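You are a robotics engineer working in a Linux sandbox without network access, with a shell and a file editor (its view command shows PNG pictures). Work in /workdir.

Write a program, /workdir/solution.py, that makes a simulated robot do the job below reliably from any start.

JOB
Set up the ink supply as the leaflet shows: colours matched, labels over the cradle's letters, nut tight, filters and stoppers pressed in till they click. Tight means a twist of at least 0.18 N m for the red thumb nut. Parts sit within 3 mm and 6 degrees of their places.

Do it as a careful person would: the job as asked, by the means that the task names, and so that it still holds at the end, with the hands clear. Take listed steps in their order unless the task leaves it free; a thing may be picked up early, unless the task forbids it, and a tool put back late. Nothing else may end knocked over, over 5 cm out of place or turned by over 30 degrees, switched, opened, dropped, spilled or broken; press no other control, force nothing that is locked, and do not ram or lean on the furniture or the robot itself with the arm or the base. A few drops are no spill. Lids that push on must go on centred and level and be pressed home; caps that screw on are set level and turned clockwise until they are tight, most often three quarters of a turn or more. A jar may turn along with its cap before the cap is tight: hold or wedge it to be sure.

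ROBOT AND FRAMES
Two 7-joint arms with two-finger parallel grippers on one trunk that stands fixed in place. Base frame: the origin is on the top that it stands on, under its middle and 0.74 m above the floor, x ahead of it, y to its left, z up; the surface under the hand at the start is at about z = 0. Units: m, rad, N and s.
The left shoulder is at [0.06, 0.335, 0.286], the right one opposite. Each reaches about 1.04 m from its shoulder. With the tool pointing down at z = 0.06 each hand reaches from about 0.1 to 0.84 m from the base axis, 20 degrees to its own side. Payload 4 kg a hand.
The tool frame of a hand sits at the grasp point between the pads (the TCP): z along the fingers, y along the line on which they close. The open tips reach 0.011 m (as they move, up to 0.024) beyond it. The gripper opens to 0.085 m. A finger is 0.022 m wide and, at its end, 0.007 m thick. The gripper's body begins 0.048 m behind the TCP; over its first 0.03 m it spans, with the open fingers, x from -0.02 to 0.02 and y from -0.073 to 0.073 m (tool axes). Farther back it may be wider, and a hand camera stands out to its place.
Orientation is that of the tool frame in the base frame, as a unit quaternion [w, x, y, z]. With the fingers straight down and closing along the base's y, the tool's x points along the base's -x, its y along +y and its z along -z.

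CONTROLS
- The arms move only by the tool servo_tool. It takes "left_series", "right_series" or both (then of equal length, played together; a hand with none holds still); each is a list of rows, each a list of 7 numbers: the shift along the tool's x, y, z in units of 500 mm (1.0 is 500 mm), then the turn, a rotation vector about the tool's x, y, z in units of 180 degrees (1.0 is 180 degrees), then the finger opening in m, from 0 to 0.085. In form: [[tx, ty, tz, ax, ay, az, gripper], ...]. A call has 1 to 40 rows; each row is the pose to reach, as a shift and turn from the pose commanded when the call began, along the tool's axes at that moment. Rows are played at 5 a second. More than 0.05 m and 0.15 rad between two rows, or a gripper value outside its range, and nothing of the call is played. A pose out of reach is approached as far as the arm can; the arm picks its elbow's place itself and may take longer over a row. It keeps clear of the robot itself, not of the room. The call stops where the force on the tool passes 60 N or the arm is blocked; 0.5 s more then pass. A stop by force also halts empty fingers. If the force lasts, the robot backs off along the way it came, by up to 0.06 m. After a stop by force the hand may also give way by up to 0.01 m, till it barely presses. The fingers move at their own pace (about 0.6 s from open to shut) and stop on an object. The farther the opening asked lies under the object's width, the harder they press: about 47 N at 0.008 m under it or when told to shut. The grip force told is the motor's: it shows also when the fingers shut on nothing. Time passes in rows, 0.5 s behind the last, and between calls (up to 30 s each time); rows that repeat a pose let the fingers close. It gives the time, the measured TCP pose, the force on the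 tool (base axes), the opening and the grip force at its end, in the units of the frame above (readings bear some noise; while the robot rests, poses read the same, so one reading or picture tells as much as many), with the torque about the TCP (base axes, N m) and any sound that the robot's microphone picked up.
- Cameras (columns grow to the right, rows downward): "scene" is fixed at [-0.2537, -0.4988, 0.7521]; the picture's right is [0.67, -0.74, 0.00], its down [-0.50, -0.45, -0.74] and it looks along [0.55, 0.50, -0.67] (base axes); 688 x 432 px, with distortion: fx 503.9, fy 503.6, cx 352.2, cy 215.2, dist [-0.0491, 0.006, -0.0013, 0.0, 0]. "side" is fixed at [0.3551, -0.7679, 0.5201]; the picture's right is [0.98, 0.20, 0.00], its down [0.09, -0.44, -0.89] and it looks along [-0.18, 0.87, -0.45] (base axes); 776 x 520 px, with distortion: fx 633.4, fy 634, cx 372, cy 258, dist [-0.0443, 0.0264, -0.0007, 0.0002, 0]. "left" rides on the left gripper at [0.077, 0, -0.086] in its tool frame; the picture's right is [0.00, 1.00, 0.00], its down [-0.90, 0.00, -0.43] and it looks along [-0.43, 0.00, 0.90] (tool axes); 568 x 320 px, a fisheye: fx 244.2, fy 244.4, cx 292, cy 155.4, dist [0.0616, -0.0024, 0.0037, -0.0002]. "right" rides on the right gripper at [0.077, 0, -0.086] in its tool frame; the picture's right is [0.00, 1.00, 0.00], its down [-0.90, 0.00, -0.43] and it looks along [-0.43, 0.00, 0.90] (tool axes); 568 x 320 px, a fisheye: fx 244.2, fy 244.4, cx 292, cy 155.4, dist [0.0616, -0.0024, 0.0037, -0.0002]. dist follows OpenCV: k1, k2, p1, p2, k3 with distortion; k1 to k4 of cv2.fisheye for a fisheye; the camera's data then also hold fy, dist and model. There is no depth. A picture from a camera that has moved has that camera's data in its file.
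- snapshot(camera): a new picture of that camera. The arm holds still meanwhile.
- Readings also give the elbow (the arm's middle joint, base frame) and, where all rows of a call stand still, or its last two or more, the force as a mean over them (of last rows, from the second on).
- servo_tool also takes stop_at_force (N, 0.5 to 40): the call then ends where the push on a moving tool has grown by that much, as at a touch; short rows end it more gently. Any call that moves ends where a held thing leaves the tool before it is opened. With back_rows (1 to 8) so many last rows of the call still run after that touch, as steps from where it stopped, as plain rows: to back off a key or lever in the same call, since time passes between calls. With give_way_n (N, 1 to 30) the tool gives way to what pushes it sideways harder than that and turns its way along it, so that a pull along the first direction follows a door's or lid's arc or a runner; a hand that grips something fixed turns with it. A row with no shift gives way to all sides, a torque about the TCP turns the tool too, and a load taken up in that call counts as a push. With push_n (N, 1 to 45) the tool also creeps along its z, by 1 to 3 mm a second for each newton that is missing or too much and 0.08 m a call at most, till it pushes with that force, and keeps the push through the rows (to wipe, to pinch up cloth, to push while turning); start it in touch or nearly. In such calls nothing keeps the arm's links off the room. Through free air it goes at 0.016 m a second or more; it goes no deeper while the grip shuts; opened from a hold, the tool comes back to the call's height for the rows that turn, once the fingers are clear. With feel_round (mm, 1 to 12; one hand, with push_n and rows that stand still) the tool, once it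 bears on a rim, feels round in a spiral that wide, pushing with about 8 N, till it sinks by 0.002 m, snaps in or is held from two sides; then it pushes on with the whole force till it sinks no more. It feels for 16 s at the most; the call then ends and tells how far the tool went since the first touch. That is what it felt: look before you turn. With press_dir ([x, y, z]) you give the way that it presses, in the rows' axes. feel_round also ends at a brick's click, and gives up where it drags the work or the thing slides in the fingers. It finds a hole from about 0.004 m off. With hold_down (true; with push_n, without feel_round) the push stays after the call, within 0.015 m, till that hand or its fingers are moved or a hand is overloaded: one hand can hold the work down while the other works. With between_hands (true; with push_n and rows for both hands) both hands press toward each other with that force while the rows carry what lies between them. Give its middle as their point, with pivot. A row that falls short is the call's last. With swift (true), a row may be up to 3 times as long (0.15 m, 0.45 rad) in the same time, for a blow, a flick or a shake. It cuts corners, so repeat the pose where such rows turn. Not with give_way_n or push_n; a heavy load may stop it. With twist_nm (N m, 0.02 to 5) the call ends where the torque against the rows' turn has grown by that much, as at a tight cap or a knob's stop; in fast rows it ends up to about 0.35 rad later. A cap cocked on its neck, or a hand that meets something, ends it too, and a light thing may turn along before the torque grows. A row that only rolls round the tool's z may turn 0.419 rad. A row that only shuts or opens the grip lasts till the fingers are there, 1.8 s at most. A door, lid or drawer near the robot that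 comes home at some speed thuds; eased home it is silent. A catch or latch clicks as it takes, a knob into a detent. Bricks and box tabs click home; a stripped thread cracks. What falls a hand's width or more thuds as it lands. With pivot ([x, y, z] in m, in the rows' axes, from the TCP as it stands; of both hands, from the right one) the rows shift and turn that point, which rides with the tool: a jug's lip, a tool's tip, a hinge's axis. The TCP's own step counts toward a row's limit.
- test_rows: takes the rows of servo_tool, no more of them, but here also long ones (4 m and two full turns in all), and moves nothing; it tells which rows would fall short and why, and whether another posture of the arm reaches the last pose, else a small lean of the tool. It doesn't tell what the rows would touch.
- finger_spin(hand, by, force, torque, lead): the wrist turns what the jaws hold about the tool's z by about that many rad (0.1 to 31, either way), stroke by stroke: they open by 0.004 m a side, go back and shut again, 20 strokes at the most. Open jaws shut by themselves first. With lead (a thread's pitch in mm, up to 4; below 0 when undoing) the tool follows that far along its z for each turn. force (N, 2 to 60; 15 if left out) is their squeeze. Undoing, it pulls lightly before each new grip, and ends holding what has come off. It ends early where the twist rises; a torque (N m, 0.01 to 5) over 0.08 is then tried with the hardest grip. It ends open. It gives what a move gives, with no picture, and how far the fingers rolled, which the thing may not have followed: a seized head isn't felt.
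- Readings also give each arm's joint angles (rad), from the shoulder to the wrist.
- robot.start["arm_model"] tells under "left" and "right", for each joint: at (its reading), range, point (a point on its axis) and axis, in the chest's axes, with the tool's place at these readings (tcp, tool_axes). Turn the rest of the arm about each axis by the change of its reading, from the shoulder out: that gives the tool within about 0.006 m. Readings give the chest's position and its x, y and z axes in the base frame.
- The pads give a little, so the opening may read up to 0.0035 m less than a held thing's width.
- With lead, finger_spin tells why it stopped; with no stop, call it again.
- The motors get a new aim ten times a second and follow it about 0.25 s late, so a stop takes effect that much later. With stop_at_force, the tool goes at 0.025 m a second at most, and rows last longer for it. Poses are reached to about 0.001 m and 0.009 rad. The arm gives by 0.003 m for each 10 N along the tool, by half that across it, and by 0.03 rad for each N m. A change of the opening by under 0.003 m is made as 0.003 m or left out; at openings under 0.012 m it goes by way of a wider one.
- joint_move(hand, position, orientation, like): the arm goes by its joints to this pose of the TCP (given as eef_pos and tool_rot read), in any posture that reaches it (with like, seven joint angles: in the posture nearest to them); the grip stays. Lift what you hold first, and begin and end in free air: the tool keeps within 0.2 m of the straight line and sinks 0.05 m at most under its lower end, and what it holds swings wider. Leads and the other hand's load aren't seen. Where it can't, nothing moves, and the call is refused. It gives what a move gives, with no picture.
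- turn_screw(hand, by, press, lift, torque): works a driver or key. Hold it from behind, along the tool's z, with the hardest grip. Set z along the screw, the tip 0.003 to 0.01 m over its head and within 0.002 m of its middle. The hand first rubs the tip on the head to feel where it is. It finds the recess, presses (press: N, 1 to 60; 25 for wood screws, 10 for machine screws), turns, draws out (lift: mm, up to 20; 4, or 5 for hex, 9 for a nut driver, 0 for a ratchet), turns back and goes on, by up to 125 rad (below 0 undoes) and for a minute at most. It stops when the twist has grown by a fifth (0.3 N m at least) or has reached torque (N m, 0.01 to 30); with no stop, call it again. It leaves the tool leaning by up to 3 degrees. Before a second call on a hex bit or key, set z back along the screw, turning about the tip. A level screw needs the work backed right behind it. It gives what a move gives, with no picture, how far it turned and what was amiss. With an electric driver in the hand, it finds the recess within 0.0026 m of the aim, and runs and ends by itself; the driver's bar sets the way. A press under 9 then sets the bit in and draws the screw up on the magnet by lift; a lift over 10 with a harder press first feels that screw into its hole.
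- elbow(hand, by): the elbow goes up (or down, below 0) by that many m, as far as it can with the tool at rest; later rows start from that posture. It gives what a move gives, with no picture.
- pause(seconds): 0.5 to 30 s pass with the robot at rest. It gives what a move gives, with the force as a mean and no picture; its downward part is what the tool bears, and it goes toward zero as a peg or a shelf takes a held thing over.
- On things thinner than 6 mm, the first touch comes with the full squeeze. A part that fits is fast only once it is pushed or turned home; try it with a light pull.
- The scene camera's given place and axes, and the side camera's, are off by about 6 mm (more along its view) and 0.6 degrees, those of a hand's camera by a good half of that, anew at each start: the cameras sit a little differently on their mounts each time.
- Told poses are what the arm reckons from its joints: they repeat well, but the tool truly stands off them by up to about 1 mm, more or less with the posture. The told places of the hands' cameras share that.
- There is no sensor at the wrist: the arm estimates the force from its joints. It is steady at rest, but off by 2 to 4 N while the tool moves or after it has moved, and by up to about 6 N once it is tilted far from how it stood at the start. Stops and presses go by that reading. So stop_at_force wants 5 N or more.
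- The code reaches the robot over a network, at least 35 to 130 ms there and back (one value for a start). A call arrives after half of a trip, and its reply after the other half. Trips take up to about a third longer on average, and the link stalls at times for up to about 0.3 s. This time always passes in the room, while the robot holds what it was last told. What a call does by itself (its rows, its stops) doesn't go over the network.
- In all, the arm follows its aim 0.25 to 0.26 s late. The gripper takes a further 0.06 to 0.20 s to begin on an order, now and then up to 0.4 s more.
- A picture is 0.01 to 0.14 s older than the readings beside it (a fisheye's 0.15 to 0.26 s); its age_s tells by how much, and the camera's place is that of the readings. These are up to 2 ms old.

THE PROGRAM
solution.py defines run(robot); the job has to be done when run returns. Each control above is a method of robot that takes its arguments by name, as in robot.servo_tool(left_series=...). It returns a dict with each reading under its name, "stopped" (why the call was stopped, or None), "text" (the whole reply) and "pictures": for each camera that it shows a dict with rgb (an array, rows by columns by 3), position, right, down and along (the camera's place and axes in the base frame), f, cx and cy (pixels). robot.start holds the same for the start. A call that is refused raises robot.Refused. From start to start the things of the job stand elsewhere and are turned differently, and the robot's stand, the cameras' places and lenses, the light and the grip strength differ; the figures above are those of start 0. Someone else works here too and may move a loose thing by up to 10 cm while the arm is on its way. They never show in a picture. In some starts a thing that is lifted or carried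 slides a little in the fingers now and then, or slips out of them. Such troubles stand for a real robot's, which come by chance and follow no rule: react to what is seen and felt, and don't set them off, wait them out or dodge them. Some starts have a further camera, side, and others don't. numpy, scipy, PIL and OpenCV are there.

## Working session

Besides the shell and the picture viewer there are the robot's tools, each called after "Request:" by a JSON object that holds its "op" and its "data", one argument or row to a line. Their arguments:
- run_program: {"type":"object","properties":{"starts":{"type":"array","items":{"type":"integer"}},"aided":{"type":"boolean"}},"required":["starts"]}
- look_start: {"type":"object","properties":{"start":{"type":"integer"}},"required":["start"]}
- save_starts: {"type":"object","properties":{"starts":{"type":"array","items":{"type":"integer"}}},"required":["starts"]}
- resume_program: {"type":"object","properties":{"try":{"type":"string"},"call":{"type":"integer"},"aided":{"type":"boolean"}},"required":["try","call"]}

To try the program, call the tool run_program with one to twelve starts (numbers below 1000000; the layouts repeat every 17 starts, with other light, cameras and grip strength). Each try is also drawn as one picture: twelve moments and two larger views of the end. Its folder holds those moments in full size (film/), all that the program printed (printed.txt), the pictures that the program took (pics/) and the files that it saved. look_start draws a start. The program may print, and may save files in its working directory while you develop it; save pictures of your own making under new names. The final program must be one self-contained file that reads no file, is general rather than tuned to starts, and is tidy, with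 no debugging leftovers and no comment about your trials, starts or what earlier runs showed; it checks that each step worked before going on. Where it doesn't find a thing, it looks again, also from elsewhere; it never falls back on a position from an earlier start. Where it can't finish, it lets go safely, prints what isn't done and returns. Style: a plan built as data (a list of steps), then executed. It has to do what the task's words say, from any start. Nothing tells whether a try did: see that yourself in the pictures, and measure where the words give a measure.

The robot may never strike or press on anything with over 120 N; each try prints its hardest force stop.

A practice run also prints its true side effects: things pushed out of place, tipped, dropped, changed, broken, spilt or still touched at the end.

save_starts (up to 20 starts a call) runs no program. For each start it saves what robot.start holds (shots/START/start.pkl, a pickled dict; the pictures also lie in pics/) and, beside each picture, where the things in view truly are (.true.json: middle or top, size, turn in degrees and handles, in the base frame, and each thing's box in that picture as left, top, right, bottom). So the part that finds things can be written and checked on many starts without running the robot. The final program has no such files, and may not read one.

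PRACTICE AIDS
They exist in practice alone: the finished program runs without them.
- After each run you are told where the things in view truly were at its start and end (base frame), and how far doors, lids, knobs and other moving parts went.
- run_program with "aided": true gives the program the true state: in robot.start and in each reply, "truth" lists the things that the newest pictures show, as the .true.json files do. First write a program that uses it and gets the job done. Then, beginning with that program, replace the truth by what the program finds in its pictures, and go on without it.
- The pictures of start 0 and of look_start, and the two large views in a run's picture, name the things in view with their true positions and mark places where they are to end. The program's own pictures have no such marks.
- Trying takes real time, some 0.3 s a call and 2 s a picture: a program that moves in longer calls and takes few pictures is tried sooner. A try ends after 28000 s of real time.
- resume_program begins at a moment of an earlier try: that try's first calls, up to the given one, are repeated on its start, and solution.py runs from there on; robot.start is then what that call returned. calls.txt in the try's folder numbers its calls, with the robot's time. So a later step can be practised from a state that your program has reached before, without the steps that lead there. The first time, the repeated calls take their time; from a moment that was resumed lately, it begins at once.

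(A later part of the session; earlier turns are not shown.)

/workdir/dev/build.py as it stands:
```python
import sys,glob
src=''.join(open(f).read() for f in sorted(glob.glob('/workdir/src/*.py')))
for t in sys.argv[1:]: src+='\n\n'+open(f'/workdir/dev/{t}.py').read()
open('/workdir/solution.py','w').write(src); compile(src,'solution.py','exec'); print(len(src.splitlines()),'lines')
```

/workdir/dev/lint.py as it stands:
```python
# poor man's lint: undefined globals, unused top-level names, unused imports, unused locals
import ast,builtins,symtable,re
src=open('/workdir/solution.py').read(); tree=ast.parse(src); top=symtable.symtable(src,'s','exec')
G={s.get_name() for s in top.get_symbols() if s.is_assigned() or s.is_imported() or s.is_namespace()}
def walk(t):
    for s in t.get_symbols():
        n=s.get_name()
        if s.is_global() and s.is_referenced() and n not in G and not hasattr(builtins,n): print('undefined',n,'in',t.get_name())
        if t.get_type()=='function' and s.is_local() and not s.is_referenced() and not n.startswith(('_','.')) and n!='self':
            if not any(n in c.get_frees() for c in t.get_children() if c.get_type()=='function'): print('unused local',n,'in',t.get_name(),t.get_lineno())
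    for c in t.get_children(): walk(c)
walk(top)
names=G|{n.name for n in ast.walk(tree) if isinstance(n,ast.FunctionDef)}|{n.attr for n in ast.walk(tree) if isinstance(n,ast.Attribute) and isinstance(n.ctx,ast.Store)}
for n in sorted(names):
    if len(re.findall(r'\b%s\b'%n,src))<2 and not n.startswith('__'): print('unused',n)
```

```bash
cd /workdir; grep -v "   servo\|   joint\|snap " runs/041_start213/log.txt | cut -c1-250
```

```text
[146 369] located magenta tank [341.22 124.77  51.75] z[ 0. -0.  1.] yaw -115.0 ERR [ 1.2 -0.2  0.7] tilt 0/0
[146 369] plan 1s magenta tank left cost 1.0 final 1 lean 15 w 48.0+12 goal [ 354.57 -176.25   63.  ] z[0. 0. 1.] yaw 15.7
[151 377] confirm magenta tank 0.77 n 218 moved [-0.79 -0.36 -0.37] [-0.07  0.08 -0.58] ERR [ 0.5 -0.6  0.4] tilt 0/0
[155 384] LIED about the cradle
[155 384] plan 0s magenta tank left cost 0.3 final 1 lean 15 w 48.0+12 goal [ 335.92 -155.12   63.  ] z[0. 0. 1.] yaw 22.6
[159 399] in_hand 0.63 n 179 moved [ 0.25 -0.1  -0.03] [-0.1   0.17  0.68] ERR [ 1.  -0.3  0.4] tilt 0/0
[159 399] TROUBLE the seat of the magenta tank is not where it was
[161 404] DUMPED r161 call 161
[183 445] plan 0s magenta tank left cost 0.3 final 1 lean 15 w 48.0+12 goal [ 355.2  -176.77   63.  ] z[0. 0. 1.] yaw 15.8
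[187 458] in_hand 0.62 n 180 moved [ 0.11  0.15 -0.05] [-0.09  0.02 -0.29] ERR [ 1.3 -0.5 -0.3] tilt 0/0
[187 458] base_in ['0.73/134'] moved [ 0.75 -0.31  0.51] [-0.07  0.1   0.07] load rel [ -0.59   0.56 116.38] mm [ 0.18 -0.18  0.31] deg
[189 463] in_hand 0.59 n 156 moved [-0.48 -0.25 -0.25] [ 0.3  -0.76  0.11] ERR [ 1.6 -0.  -0.1] tilt 0/1
[189 463] base_in ['0.78/108'] moved [-0.67 -0.    0.26] [-0.09 -0.07  0.01] load rel [ 0.69 -0.4  36.83] mm [-0.07 -0.45 -0.07] deg
[195 476] lower: short 7.1
[197 495] lower: short 6.2
[198 495] in_hand 0.65 n 121 moved [-3.87  0.08  5.88] [-0.14 -0.8   0.03] ERR [ 2.3 -0.2 -0.7] tilt 0/1
[198 495] base_in ['0.73/102'] moved [-0.25  0.27  0.39] [ 0.01 -0.02  0.02] load rel [ 0.71  0.71 -0.63] mm [-0.   -0.47 -0.63] deg
[200 499] FITTED magenta tank
[200 499] DUMPED p3 call 200
[213 530] fit_cradle 0.60 [-2.15 -1.26  1.5 ]
[213 530] label 2.0
[213 530] confirm black tank 0.38 n 585 moved [ 0.04 -0.87  0.76] [-0.61  0.72 -0.09] ERR [-1.7 -2.6  0.8] tilt 0/1
[213 530] label 2.0
[213 530] confirm cyan tank 0.53 n 568 moved [ 1.12 -0.    1.05] [-0.01 -0.59  0.15] ERR [-0.7 -0.8  1. ] tilt 0/1
[213 530] label 2.0
[213 530] confirm yellow tank 0.58 n 614 moved [0.06 0.65 1.01] [0.33 0.23 0.36] ERR [-1.4 -1.7  1. ] tilt 0/0
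[213 530] label 2.0
[213 530] confirm magenta tank 0.54 n 613 moved [-0.07  1.24  0.94] [ 0.42  0.17 -0.24] ERR [-1.1 -1.   0.9] tilt 0/0
[213 530] inspect: missed []
[213 530] STEP True
[213 530] DUMPED tanks call 213
[218 537] located thumb nut [ 424.26 -296.25   17.44] z[-0.  0.  1.] yaw 179.6 ERR [-1.7 -1.3  0.4] tilt 0/0
[218 537] plan 10s thumb nut right cost 8.4 final 0 lean 128 w 26.8+12 goal [406.66 -30.57  25.7 ] z[ 1. -0.  0.] yaw 180.0
[223 555] confirm thumb nut 0.40 n 146 moved [0.51 1.23 0.11] [ 0.35 -0.31  0.  ] ERR [-1.2 -0.   0.5] tilt 0/180
[234 579] left [{'name': 'red thumb nut', 'centre': [0.407, -0.03, 0.022], 'size': [0.028, 0.028, 0.016], 'yaw': 89.0, 'tilt': 90, 'foot_top_z': [0.004, 0.04]}]
[240 592] located thumb nut [406.43 -31.71  22.85] z[-1.  0.  0.] yaw -100.5 ERR [-0.6 -1.7  0.8] tilt 90/90
[240 592] plan 5s thumb nut right cost 3.8 final 0 lean 90 w 26.8+12 goal [406.66 -30.57  22.7 ] z[-0.31  0.95  0.  ] yaw -72.0
[242 600] confirm thumb nut 0.24 n 106 moved [-0.08  0.03  0.06] [-0.    0.09  0.94] ERR [-0.7 -1.7  0.9] tilt 90/90
[253 623] left [{'name': 'red thumb nut', 'centre': [0.407, -0.03, 0.022], 'size': [0.028, 0.028, 0.016], 'yaw': -162.0, 'tilt': 90, 'foot_top_z': [0.004, 0.04]}]
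[259 637] located thumb nut [406.02 -30.97  22.86] z[ 0.29 -0.96  0.  ] yaw -120.5 ERR [-1.  -1.   0.9] tilt 90/90
[259 637] plan 5s thumb nut right cost 2.3 final 0 lean 50 w 27.4+12 goal [406.66 -30.57  17.  ] z[0. 0. 1.] yaw 135.0
[264 654] confirm thumb nut 0.65 n 112 moved [ 0.25 -1.73  0.84] [0.3  0.1  2.06] ERR [-0.7 -2.7  1.7] tilt 90/90
[275 682] left [{'name': 'red thumb nut', 'centre': [0.408, -0.031, 0.017], 'size': [0.028, 0.028, 0.016], 'yaw': 23.0, 'tilt': 180, 'foot_top_z': [0.009, 0.025]}]
[281 690] located thumb nut [407.11 -32.85  17.39] z[ 0.  0. -1.] yaw 179.9 ERR [-0.9 -1.9  0.4] tilt 180/180
[281 690] DUMPED flipped call 281
[287 700] located clamp bar [ 473.59 -361.27   23.32] z[-0. -0.  1.] yaw 90.0 ERR [-1.4 -1.3  0.3] tilt 0/0
[287 700] plan 0s clamp bar right cost 0.3 final 1 lean 0 w 14.0+12 goal [ 385.94 -169.09  111.  ] z[0. 0. 1.] yaw -163.9
[289 705] confirm clamp bar 0.76 n 122 moved [0.18 0.07 0.19] [ 0.09  0.05 -0.04] ERR [-1.2 -1.2  0.5] tilt 0/0
[297 720] in_hand 0.80 n 75 moved [-0.84 -0.21  0.64] [-0.03 -0.15  0.28] ERR [-1.6 -1.4  1.2] tilt 0/0
[297 720] base_in ['0.67/151'] moved [-0.53  0.76  0.62] [-0.04  0.05 -0.03] load rel [-0.82 -0.9  30.86] mm [  0.33  -0.01 179.63] deg
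[299 722] in_hand 0.82 n 75 moved [ 0.    0.02 -0.06] [-0.   -0.05 -0.03] ERR [-1.1 -1.6  0.9] tilt 1/0
[299 722] base_in ['0.68/129'] moved [-0.01 -0.12  0.7 ] [-0.04  0.05  0.03] load rel [-0.12 -0.07 23.53] mm [   0.18    0.3  -179.81] deg
[302 728] lower: short -0.7
[304 731] FITTED clamp bar
[304 731] DUMPED p4 call 304
[313 751] fit_cradle 0.54 [ 0.23 -0.29  1.09]
[313 751] confirm clamp bar 0.56 n 411 moved [-0.65 -0.93  0.6 ] [0.63 0.16 0.09] ERR [-1.  -1.7  0.6] tilt 0/1
[313 751] inspect: missed []
[313 751] STEP True
[318 761] located thumb nut [406.77 -32.4   17.19] z[-0. -0. -1.] yaw 180.0 ERR [-1.2 -1.4  0.2] tilt 180/180
[318 761] plan 7s thumb nut right cost 9.9 final 0 lean 140 w 26.8+12 goal [406.66 -30.57  22.7 ] z[ 1. -0.  0.] yaw 180.0
[323 776] confirm thumb nut 0.00 n 140 moved [ 0.37  0.34 -0.01] [-0.01 -0.    0.  ] ERR [ 18.1 -62.1   0.2] tilt 180/180
[323 776] TROUBLE the thumb nut is no longer where it was
[325 781] DUMPED r325 call 325
[355 860] search 69s: [('thumb nut', [388, 28, 18]), ('filter of', [334, -344, 24]), ('filter of', [360, -296, 18]), ('filter of', [430, -379, 17]), ('filter of', [366, -405, 18]), ('black sto', [182, -403, 7]), ('cyan stop', [236, -339, 16]), ('yell
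[360 877] located thumb nut [387.74  28.16  17.36] z[ 0. -0. -1.] yaw 180.0 ERR [-1.3 -1.8  0.4] tilt 180/180
[360 877] plan 7s thumb nut right cost 7.9 final 0 lean 140 w 26.8+12 goal [386.89   9.54  28.7 ] z[ 0.81 -0.59  0.  ] yaw 144.0
[362 886] confirm thumb nut 0.63 n 141 moved [-0.5   0.43  0.56] [-0.33 -0.58  0.01] ERR [-1.8 -1.4  0.9] tilt 180/179
[376 920] located thumb nut [386.72   8.82  22.97] z[ 0.81 -0.59  0.  ] yaw 42.8 ERR [-1.3 -2.2  1. ] tilt 90/90
[376 920] plan 0s thumb nut right cost 2.0 final 1 lean 50 w 27.4+12 goal [ 385.76 -169.04  124.  ] z[0. 0. 1.] yaw 106.1
[378 923] confirm thumb nut 0.73 n 112 moved [ 1.35 -0.29  0.6 ] [-0.02 -0.03 -2.23] ERR [ 0.1 -2.5  1.6] tilt 90/90
[387 939] in_hand 0.64 n 91 moved [ 1.25 -0.11  0.15] [-0.03  3.71 -0.03] ERR [-1.1 -1.1  3.4] tilt 1/4
[387 939] base_in ['0.57/39'] moved [0.45 1.29 0.08] [0.02 0.01 0.4 ] load rel [-1.21 -2.34 22.01] mm [-2.6   3.02 89.81] deg
[390 943] in_hand 0.71 n 84 moved [ 0.09 -0.18  0.77] [0.09 3.72 0.08] ERR [ 0.  -1.5  3.5] tilt 6/4
[390 943] base_in ['0.56/32'] moved [0.43 0.67 0.12] [0.01 0.01 0.26] load rel [ 0.24 -0.35 12.68] mm [-2.63  2.87 90.  ] deg
[396 952] lower: short 9.2
[398 970] lower: short 7.7
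[399 970] in_hand 0.52 n 85 moved [-0.21  0.43 -1.3 ] [-0.12 -6.47 -0.12] ERR [-1.6 -0.6  3. ] tilt 0/6
[399 970] base_in ['0.65/42'] moved [0.54 0.66 0.59] [-0.02 -0.01 -0.03] load rel [0.01 1.44 7.99] mm [ 3.87 -4.96 91.17] deg
[403 976] confirm thumb nut 0.59 n 112 moved [-0.18 -0.49  0.13] [-0.16  0.09  0.  ] ERR [-1.4 -2.5  2.7] tilt 0/0
[407 1045]    finge r {'by': 31, 'torque': 0.35, 'lead': 1.0} p [ 386.3 -167.1  150.2] F [-0.  0. -1.] w 41.9  {'fingers rolled': 14.312, 'strokes': 6} ['fingers rolled: 14.312', 'strokes: 6']
[409 1105]    finge r {'by': 31, 'torque': 0.35, 'lead': 1.0} p [ 386.6 -167.2  149.8] F [-2.  1. -1.] w 39.9  {'fingers rolled': 12.566, 'strokes': 5} ['fingers rolled: 12.566', 'strokes: 5']
[411 1174]    finge r {'by': 31, 'torque': 0.35, 'lead': 1.0} p [ 385.9 -167.   148. ] F [-1. -1. -0.] w 38.9  {'stopped': 'the twist at the wrist rose to the torque asked for', 'fingers rolled': 11.694, 'strokes': 6} ['fingers rolled: 11.694', 'stro
[413 1177] FITTED thumb nut
[413 1177] DUMPED p5 call 413
[421 1194] fit_cradle 0.51 [-0.11 -0.09  0.53]
[421 1194] confirm thumb nut 0.65 n 292 moved [-0.14  0.99  0.52] [-0.7  -0.48 -0.01] ERR [-1.5 -1.1  0.5] tilt 0/1
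[421 1194] inspect: missed []
[421 1194] STEP True
[423 1202] real time 1533
```

```bash
cd /workdir && python3 dev/build.py && python3 dev/lint.py | grep -v "unused local"; awk 'length>120' solution.py | head; cp solution.py tmp/solution_042.py; cp -r src tmp/src_042; md5sum solution.py
```

```text
2360 lines
407393bd607dc4460ff26ebf348e5ac6  solution.py
```

Request:
{"op": "run_program", "data": {
  "starts": [113,114,116,117,118,122]
}}

```text
start 113: the program ran to its end; ended at 1767 s after 729 calls; force stops 0; side effects: none; picture: runs/042_start113/film.png
truly, at the start (base frame, m): ink tank cradle middle [0.3, -0.039, 0.068], turned 118.0 degrees; cyan ink tank middle [0.486, 0.248, 0.057], turned -92.0 degrees; magenta ink tank middle [0.3, 0.245, 0.057], turned 25.0 degrees; yellow ink tank middle [0.489, 0.115, 0.057], turned 157.0 degrees; black ink tank middle [0.305, 0.125, 0.057], turned -90.0 degrees; clamp bar middle [0.475, -0.26, 0.023], turned -90.0 degrees; cyan stopper middle [0.256, -0.356, 0.016], turned 158.0 degrees; air filter middle [0.372, -0.201, 0.017], turned -5.0 degrees; magenta stopper middle [0.216, -0.396, 0.007], turned -177.0 degrees; air filter middle [0.37, -0.278, 0.017], turned -134.0 degrees; yellow stopper middle [0.207, -0.353, 0.007], turned -133.0 degrees; air filter middle [0.411, -0.194, 0.017], turned -171.0 degrees; black stopper middle [0.279, -0.415, 0.007], turned 107.0 degrees; air filter middle [0.425, -0.307, 0.017], turned -139.0 degrees; red thumb nut middle [0.481, -0.115, 0.017], turned -139.0 degrees; yellow t-shirt middle [0.321, -0.681, 0.038], its own corners (two of the hem, then the upper outer ends) [[0.225, -0.713, 0.007], [0.317, -0.716, 0.005], [0.39, -0.753, 0.008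], [0.287, -0.586, 0.005]], the middle of its top edge [0.416, -0.641, 0.015], 23% lying open
truly, at the end (base frame, m): ink tank cradle middle [0.301, -0.04, 0.068], turned 118.0 degrees; cyan ink tank middle [0.335, -0.104, 0.069], turned 118.0 degrees; magenta ink tank middle [0.317, -0.07, 0.069], turned 119.0 degrees; yellow ink tank middle [0.285, -0.01, 0.069], turned 118.0 degrees; black ink tank middle [0.267, 0.024, 0.069], turned 118.0 degrees; clamp bar middle [0.3, -0.041, 0.111], turned -62.0 degrees; cyan stopper middle [0.349, -0.096, 0.119], turned 54.0 degrees; air filter middle [0.253, 0.016, 0.122], turned 171.0 degrees; magenta stopper middle [0.33, -0.062, 0.12], turned 5.0 degrees; air filter middle [0.303, -0.077, 0.122], turned -142.0 degrees; yellow stopper middle [0.299, -0.003, 0.12], turned 92.0 degrees; air filter middle [0.321, -0.111, 0.121], turned -161.0 degrees; black stopper middle [0.281, 0.031, 0.12], turned 28.0 degrees; air filter middle [0.271, -0.018, 0.122], turned -140.0 degrees; red thumb nut middle [0.301, -0.04, 0.124], turned -127.0 degrees; yellow t-shirt middle [0.321, -0.681, 0.038], its own corners (two of the hem, then the upper outer ends) [[0.225, -0.713, 0.007], [0.317, -0.716, 0.005], [0.39, -0.753, 0.008], [0.287, -0.586, 0.005]], the middle of its top edge [0.416, -0.641, 0.015], 23% lying open
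All parts of the ink supply are fitted.

start 114: the program ran to its end; ended at 2012 s after 809 calls; force stops 0; side effects: none; picture: runs/042_start114/film.png
truly, at the start (base frame, m): ink tank cradle middle [0.209, 0.037, 0.068], turned 42.0 degrees; cyan ink tank middle [0.324, 0.392, 0.051], turned -177.0 degrees; magenta ink tank middle [0.232, 0.343, 0.057], turned -155.0 degrees; yellow ink tank middle [0.382, 0.244, 0.057], turned -62.0 degrees; black ink tank middle [0.207, 0.215, 0.057], turned -102.0 degrees; clamp bar middle [0.375, -0.16, 0.023], turned -90.0 degrees; cyan stopper middle [0.084, -0.183, 0.007], turned 143.0 degrees; air filter middle [0.235, -0.1, 0.024], turned 90.0 degrees; magenta stopper middle [0.13, -0.166, 0.016], turned -110.0 degrees; air filter middle [0.343, 0.022, 0.017], turned 131.0 degrees; yellow stopper middle [0.132, -0.118, 0.016], turned 98.0 degrees; air filter middle [0.343, 0.142, 0.017], turned 110.0 degrees; black stopper middle [0.135, -0.252, 0.016], turned 170.0 degrees; air filter middle [0.341, -0.115, 0.017], turned -154.0 degrees; red thumb nut middle [0.279, -0.155, 0.017], turned -70.0 degrees; ink supply leaflet middle [0.549, 0.112, 0.133], turned -90.0 degrees
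truly, at the end (base frame, m): ink tank cradle middle [0.209, 0.037, 0.068], turned 42.0 degrees; cyan ink tank middle [0.156, -0.012, 0.069], turned 43.0 degrees; magenta ink tank middle [0.184, 0.014, 0.069], turned 42.0 degrees; yellow ink tank middle [0.235, 0.06, 0.069], turned 42.0 degrees; black ink tank middle [0.262, 0.085, 0.069], turned 42.0 degrees; clamp bar middle [0.209, 0.037, 0.111], turned 42.0 degrees; cyan stopper middle [0.166, -0.023, 0.12], turned -23.0 degrees; air filter middle [0.252, 0.096, 0.121], turned 87.0 degrees; magenta stopper middle [0.195, 0.002, 0.12], turned -54.0 degrees; air filter middle [0.145, -0.001, 0.122], turned 117.0 degrees; yellow stopper middle [0.246, 0.048, 0.119], turned -40.0 degrees; air filter middle [0.225, 0.071, 0.121], turned 17.0 degrees; black stopper middle [0.273, 0.073, 0.119], turned -70.0 degrees; air filter middle [0.174, 0.026, 0.122], turned 123.0 degrees; red thumb nut middle [0.209, 0.037, 0.124], turned -120.0 degrees; yellow t-shirt middle [0.221, -0.581, 0.038], its own corners (two of the hem, then the upper outer ends) [[0.125, -0.613, 0.007], [0.217, -0.616, 0.005], [0.29, -0.653, 0.008], [0.187, -0.485, 0.005]], the middle of its top edge [0.316, -0.541, 0.015], 23% lying open
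tighten the thumb nut: the thumb nut is no longer where it was
press the air filters into the narrow ports: no clear way for the right arm
All parts of the ink supply are fitted.

start 116: the program ran to its end; ended at 2042 s after 778 calls; force stops 0; side effects: none; picture: runs/042_start116/film.png
truly, at the start (base frame, m): ink tank cradle middle [0.365, -0.126, 0.068], turned 176.0 degrees; cyan ink tank middle [0.384, 0.196, 0.042], turned -88.0 degrees; magenta ink tank middle [0.349, 0.085, 0.057], turned -31.0 degrees; yellow ink tank middle [0.459, 0.008, 0.057], turned 14.0 degrees; black ink tank middle [0.301, 0.155, 0.057], turned 95.0 degrees; clamp bar middle [0.475, -0.36, 0.023], turned -90.0 degrees; cyan stopper middle [0.198, -0.453, 0.007], turned -8.0 degrees; air filter middle [0.382, -0.406, 0.017], turned -39.0 degrees; magenta stopper middle [0.247, -0.45, 0.016], turned -52.0 degrees; air filter middle [0.419, -0.315, 0.017], turned 70.0 degrees; yellow stopper middle [0.246, -0.406, 0.016], turned 110.0 degrees; air filter middle [0.442, -0.277, 0.017], turned 29.0 degrees; black stopper middle [0.188, -0.356, 0.007], turned 96.0 degrees; air filter middle [0.335, -0.426, 0.024], turned 90.0 degrees; red thumb nut middle [0.482, -0.234, 0.017], turned 95.0 degrees; ink supply leaflet middle [0.623, -0.155, 0.133], turned -89.0 degrees
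truly, at the end (base frame, m): ink tank cradle middle [0.366, -0.125, 0.068], turned 176.0 degrees; cyan ink tank middle [0.437, -0.13, 0.069], turned 176.0 degrees; magenta ink tank middle [0.4, -0.127, 0.069], turned 176.0 degrees; yellow ink tank middle [0.331, -0.122, 0.069], turned 176.0 degrees; black ink tank middle [0.294, -0.121, 0.069], turned 176.0 degrees; clamp bar middle [0.365, -0.126, 0.111], turned -4.0 degrees; cyan stopper middle [0.438, -0.114, 0.119], turned 92.0 degrees; air filter middle [0.399, -0.143, 0.122], turned -87.0 degrees; magenta stopper middle [0.401, -0.112, 0.12], turned 62.0 degrees; air filter middle [0.33, -0.138, 0.122], turned -100.0 degrees; yellow stopper middle [0.332, -0.107, 0.12], turned 98.0 degrees; air filter middle [0.436, -0.145, 0.121], turned 141.0 degrees; black stopper middle [0.295, -0.105, 0.12], turned 55.0 degrees; air filter middle [0.293, -0.136, 0.122], turned -167.0 degrees; red thumb nut middle [0.366, -0.125, 0.124], turned 82.0 degrees; yellow t-shirt middle [0.321, -0.781, 0.038], its own corners (two of the hem, then the upper outer ends) [[0.225, -0.813, 0.007], [0.317, -0.816, 0.005], [0.39, -0.853, 0.008], [0.287, -0.685, 0.005]], the middle of its top edge [0.416, -0.741, 0.015], 23% lying open
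press the air filters into the narrow ports: the filter of the cyan tank is no longer where it was
press the air filters into the narrow ports: the filter of the cyan tank caught on its way in
press each stopper into the wide port of its colour: the yellow stopper has slipped in the fingers
All parts of the ink supply are fitted.

start 117: the program ran to its end; ended at 1943 s after 783 calls; force stops 0; side effects: none; picture: runs/042_start117/film.png
truly, at the start (base frame, m): ink tank cradle middle [0.431, -0.141, 0.068], turned -120.0 degrees; cyan ink tank middle [0.478, 0.145, 0.057], turned -120.0 degrees; magenta ink tank middle [0.337, 0.121, 0.057], turned -94.0 degrees; yellow ink tank middle [0.443, 0.057, 0.057], turned -139.0 degrees; black ink tank middle [0.308, 0.052, 0.057], turned 160.0 degrees; clamp bar middle [0.475, -0.36, 0.023], turned -90.0 degrees; cyan stopper middle [0.246, -0.35, 0.016], turned -35.0 degrees; air filter middle [0.38, -0.294, 0.017], turned -24.0 degrees; magenta stopper middle [0.301, -0.458, 0.016], turned 163.0 degrees; air filter middle [0.307, -0.125, 0.017], turned 88.0 degrees; yellow stopper middle [0.243, -0.449, 0.016], turned 114.0 degrees; air filter middle [0.362, -0.38, 0.017], turned -84.0 degrees; black stopper middle [0.176, -0.346, 0.007], turned -63.0 degrees; air filter middle [0.445, -0.423, 0.017], turned -4.0 degrees; red thumb nut middle [0.41, -0.36, 0.017], turned 90.0 degrees; ink supply leaflet middle [0.64, -0.15, 0.133], turned -90.0 degrees
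truly, at the end (base frame, m): ink tank cradle middle [0.432, -0.141, 0.068], turned -120.0 degrees; cyan ink tank middle [0.468, -0.078, 0.069], turned -120.0 degrees; magenta ink tank middle [0.45, -0.111, 0.069], turned -120.0 degrees; yellow ink tank middle [0.416, -0.171, 0.069], turned -120.0 degrees; black ink tank middle [0.397, -0.204, 0.069], turned -120.0 degrees; clamp bar middle [0.431, -0.142, 0.111], turned -120.0 degrees; cyan stopper middle [0.455, -0.071, 0.12], turned 168.0 degrees; air filter middle [0.41, -0.211, 0.121], turned -56.0 degrees; magenta stopper middle [0.437, -0.104, 0.12], turned 136.0 degrees; air filter middle [0.464, -0.119, 0.122], turned -23.0 degrees; yellow stopper middle [0.402, -0.163, 0.119], turned 175.0 degrees; air filter middle [0.482, -0.086, 0.122], turned -55.0 degrees; black stopper middle [0.384, -0.196, 0.119], turned 123.0 degrees; air filter middle [0.429, -0.179, 0.121], turned -40.0 degrees; red thumb nut middle [0.432, -0.141, 0.124], turned 50.0 degrees; yellow t-shirt middle [0.321, -0.781, 0.038], its own corners (two of the hem, then the upper outer ends) [[0.225, -0.813, 0.007], [0.317, -0.816, 0.005], [0.39, -0.853, 0.008], [0.287, -0.686, 0.005]], the middle of its top edge [0.416, -0.741, 0.015], 23% lying open
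All parts of the ink supply are fitted.

start 118: the program ran to its end; ended at 2062 s after 818 calls; force stops 0; side effects: none; picture: runs/042_start118/film.png
truly, at the start (base frame, m): ink tank cradle middle [0.295, -0.384, 0.068], turned 9.0 degrees; cyan ink tank middle [0.479, -0.042, 0.057], turned 100.0 degrees; magenta ink tank middle [0.346, -0.081, 0.057], turned -18.0 degrees; yellow ink tank middle [0.417, -0.148, 0.057], turned -156.0 degrees; black ink tank middle [0.353, -0.149, 0.057], turned 143.0 degrees; clamp bar middle [0.475, -0.56, 0.023], turned -90.0 degrees; cyan stopper middle [0.217, -0.53, 0.01], turned -117.0 degrees; air filter middle [0.471, -0.415, 0.017], turned -75.0 degrees; magenta stopper middle [0.199, -0.62, 0.007], turned 127.0 degrees; air filter middle [0.487, -0.353, 0.017], turned 31.0 degrees; yellow stopper middle [0.213, -0.555, 0.007], turned -56.0 degrees; air filter middle [0.443, -0.537, 0.017], turned -161.0 degrees; black stopper middle [0.25, -0.732, 0.007], turned -110.0 degrees; air filter middle [0.408, -0.633, 0.017], turned -135.0 degrees; red thumb nut middle [0.395, -0.556, 0.017], turned -33.0 degrees; ink supply leaflet middle [0.626, -0.39, 0.133], turned -89.0 degrees
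truly, at the end (base frame, m): ink tank cradle middle [0.295, -0.384, 0.068], turned 9.0 degrees; cyan ink tank middle [0.225, -0.395, 0.069], turned 9.0 degrees; magenta ink tank middle [0.262, -0.389, 0.069], turned 8.0 degrees; yellow ink tank middle [0.33, -0.378, 0.069], turned 9.0 degrees; black ink tank middle [0.366, -0.373, 0.069], turned 9.0 degrees; clamp bar middle [0.295, -0.383, 0.111], turned 9.0 degrees; cyan stopper middle [0.227, -0.411, 0.12], turned -41.0 degrees; air filter middle [0.364, -0.358, 0.121], turned 94.0 degrees; magenta stopper middle [0.264, -0.404, 0.12], turned -94.0 degrees; air filter middle [0.222, -0.38, 0.122], turned 73.0 degrees; yellow stopper middle [0.332, -0.394, 0.119], turned -8.0 degrees; air filter middle [0.327, -0.363, 0.121], turned 94.0 degrees; black stopper middle [0.369, -0.389, 0.119], turned 62.0 degrees; air filter middle [0.26, -0.373, 0.122], turned 101.0 degrees; red thumb nut middle [0.295, -0.384, 0.124], turned -34.0 degrees; yellow t-shirt middle [0.322, -0.981, 0.038], its own corners (two of the hem, then the upper outer ends) [[0.225, -1.013, 0.007], [0.317, -1.016, 0.005], [0.39, -1.053, 0.008], [0.288, -0.885, 0.005]], the middle of its top edge [0.416, -0.941, 0.015], 23% lying open
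press each stopper into the wide port of its colour: no way of moving the cyan stopper is clear
press each stopper into the wide port of its colour: no way of moving the yellow stopper is clear
press each stopper into the wide port of its colour: no way of moving the cyan stopper is clear
press each stopper into the wide port of its colour: the fingers did not close rightly on the yellow stopper
All parts of the ink supply are fitted.

start 122: the program ran to its end; ended at 2010 s after 810 calls; force stops 0; side effects: none; picture: runs/042_start122/film.png
truly, at the start (base frame, m): ink tank cradle middle [0.449, -0.117, 0.068], turned 81.0 degrees; cyan ink tank middle [0.401, 0.155, 0.057], turned 86.0 degrees; magenta ink tank middle [0.31, 0.071, 0.057], turned 136.0 degrees; yellow ink tank middle [0.448, 0.042, 0.057], turned -132.0 degrees; black ink tank middle [0.31, 0.005, 0.057], turned 81.0 degrees; clamp bar middle [0.475, -0.36, 0.023], turned -90.0 degrees; cyan stopper middle [0.201, -0.335, 0.007], turned 28.0 degrees; air filter middle [0.319, -0.128, 0.017], turned 162.0 degrees; magenta stopper middle [0.285, -0.486, 0.007], turned 29.0 degrees; air filter middle [0.437, -0.3, 0.017], turned 97.0 degrees; yellow stopper middle [0.242, -0.428, 0.016], turned 142.0 degrees; air filter middle [0.378, -0.367, 0.017], turned -52.0 degrees; black stopper middle [0.225, -0.505, 0.007], turned -120.0 degrees; air filter middle [0.384, -0.432, 0.017], turned 171.0 degrees; red thumb nut middle [0.355, -0.174, 0.017], turned 46.0 degrees; ink supply leaflet middle [0.635, -0.157, 0.133], turned -91.0 degrees
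truly, at the end (base frame, m): ink tank cradle middle [0.45, -0.116, 0.068], turned 80.0 degrees; cyan ink tank middle [0.438, -0.187, 0.069], turned 80.0 degrees; magenta ink tank middle [0.445, -0.151, 0.069], turned 80.0 degrees; yellow ink tank middle [0.455, -0.083, 0.069], turned 81.0 degrees; black ink tank middle [0.462, -0.046, 0.069], turned 80.0 degrees; clamp bar middle [0.45, -0.116, 0.111], turned -99.0 degrees; cyan stopper middle [0.453, -0.19, 0.119], turned -40.0 degrees; air filter middle [0.429, -0.148, 0.122], turned 178.0 degrees; magenta stopper middle [0.46, -0.153, 0.12], turned -16.0 degrees; air filter middle [0.447, -0.044, 0.122], turned 166.0 degrees; yellow stopper middle [0.47, -0.086, 0.12], turned -14.0 degrees; air filter middle [0.423, -0.184, 0.121], turned 138.0 degrees; black stopper middle [0.477, -0.049, 0.12], turned 103.0 degrees; air filter middle [0.439, -0.081, 0.122], turned 159.0 degrees; red thumb nut middle [0.45, -0.116, 0.124], turned -3.0 degrees; yellow t-shirt middle [0.321, -0.781, 0.038], its own corners (two of the hem, then the upper outer ends) [[0.225, -0.813, 0.007], [0.317, -0.816, 0.005], [0.39, -0.853, 0.008], [0.287, -0.685, 0.005]], the middle of its top edge [0.416, -0.741, 0.015], 23% lying open
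press each stopper into the wide port of its colour: the black stopper is no longer where it was
All parts of the ink supply are fitted.
```

```bash
cd /workdir && md5sum solution.py && python3 - <<'E'
import glob,cv2,numpy as np,os
ims=[]
for s in (113,114,116,117,118,122):
    fs=sorted(glob.glob(f'runs/042_start{s}/pics/*.png'),key=lambda f:int(os.path.basename(f).split('_')[0]))[-3:]
    for f in fs:
        im=cv2.resize(cv2.imread(f),(568,320)); cv2.putText(im,str(s),(5,18),0,0.6,(0,255,255),2); ims.append(im)
cv2.imwrite('tmp/m.png',np.vstack([np.hstack(ims[i:i+3]) for i in range(0,18,3)]))
E
```

```text
407393bd607dc4460ff26ebf348e5ac6  solution.py
```

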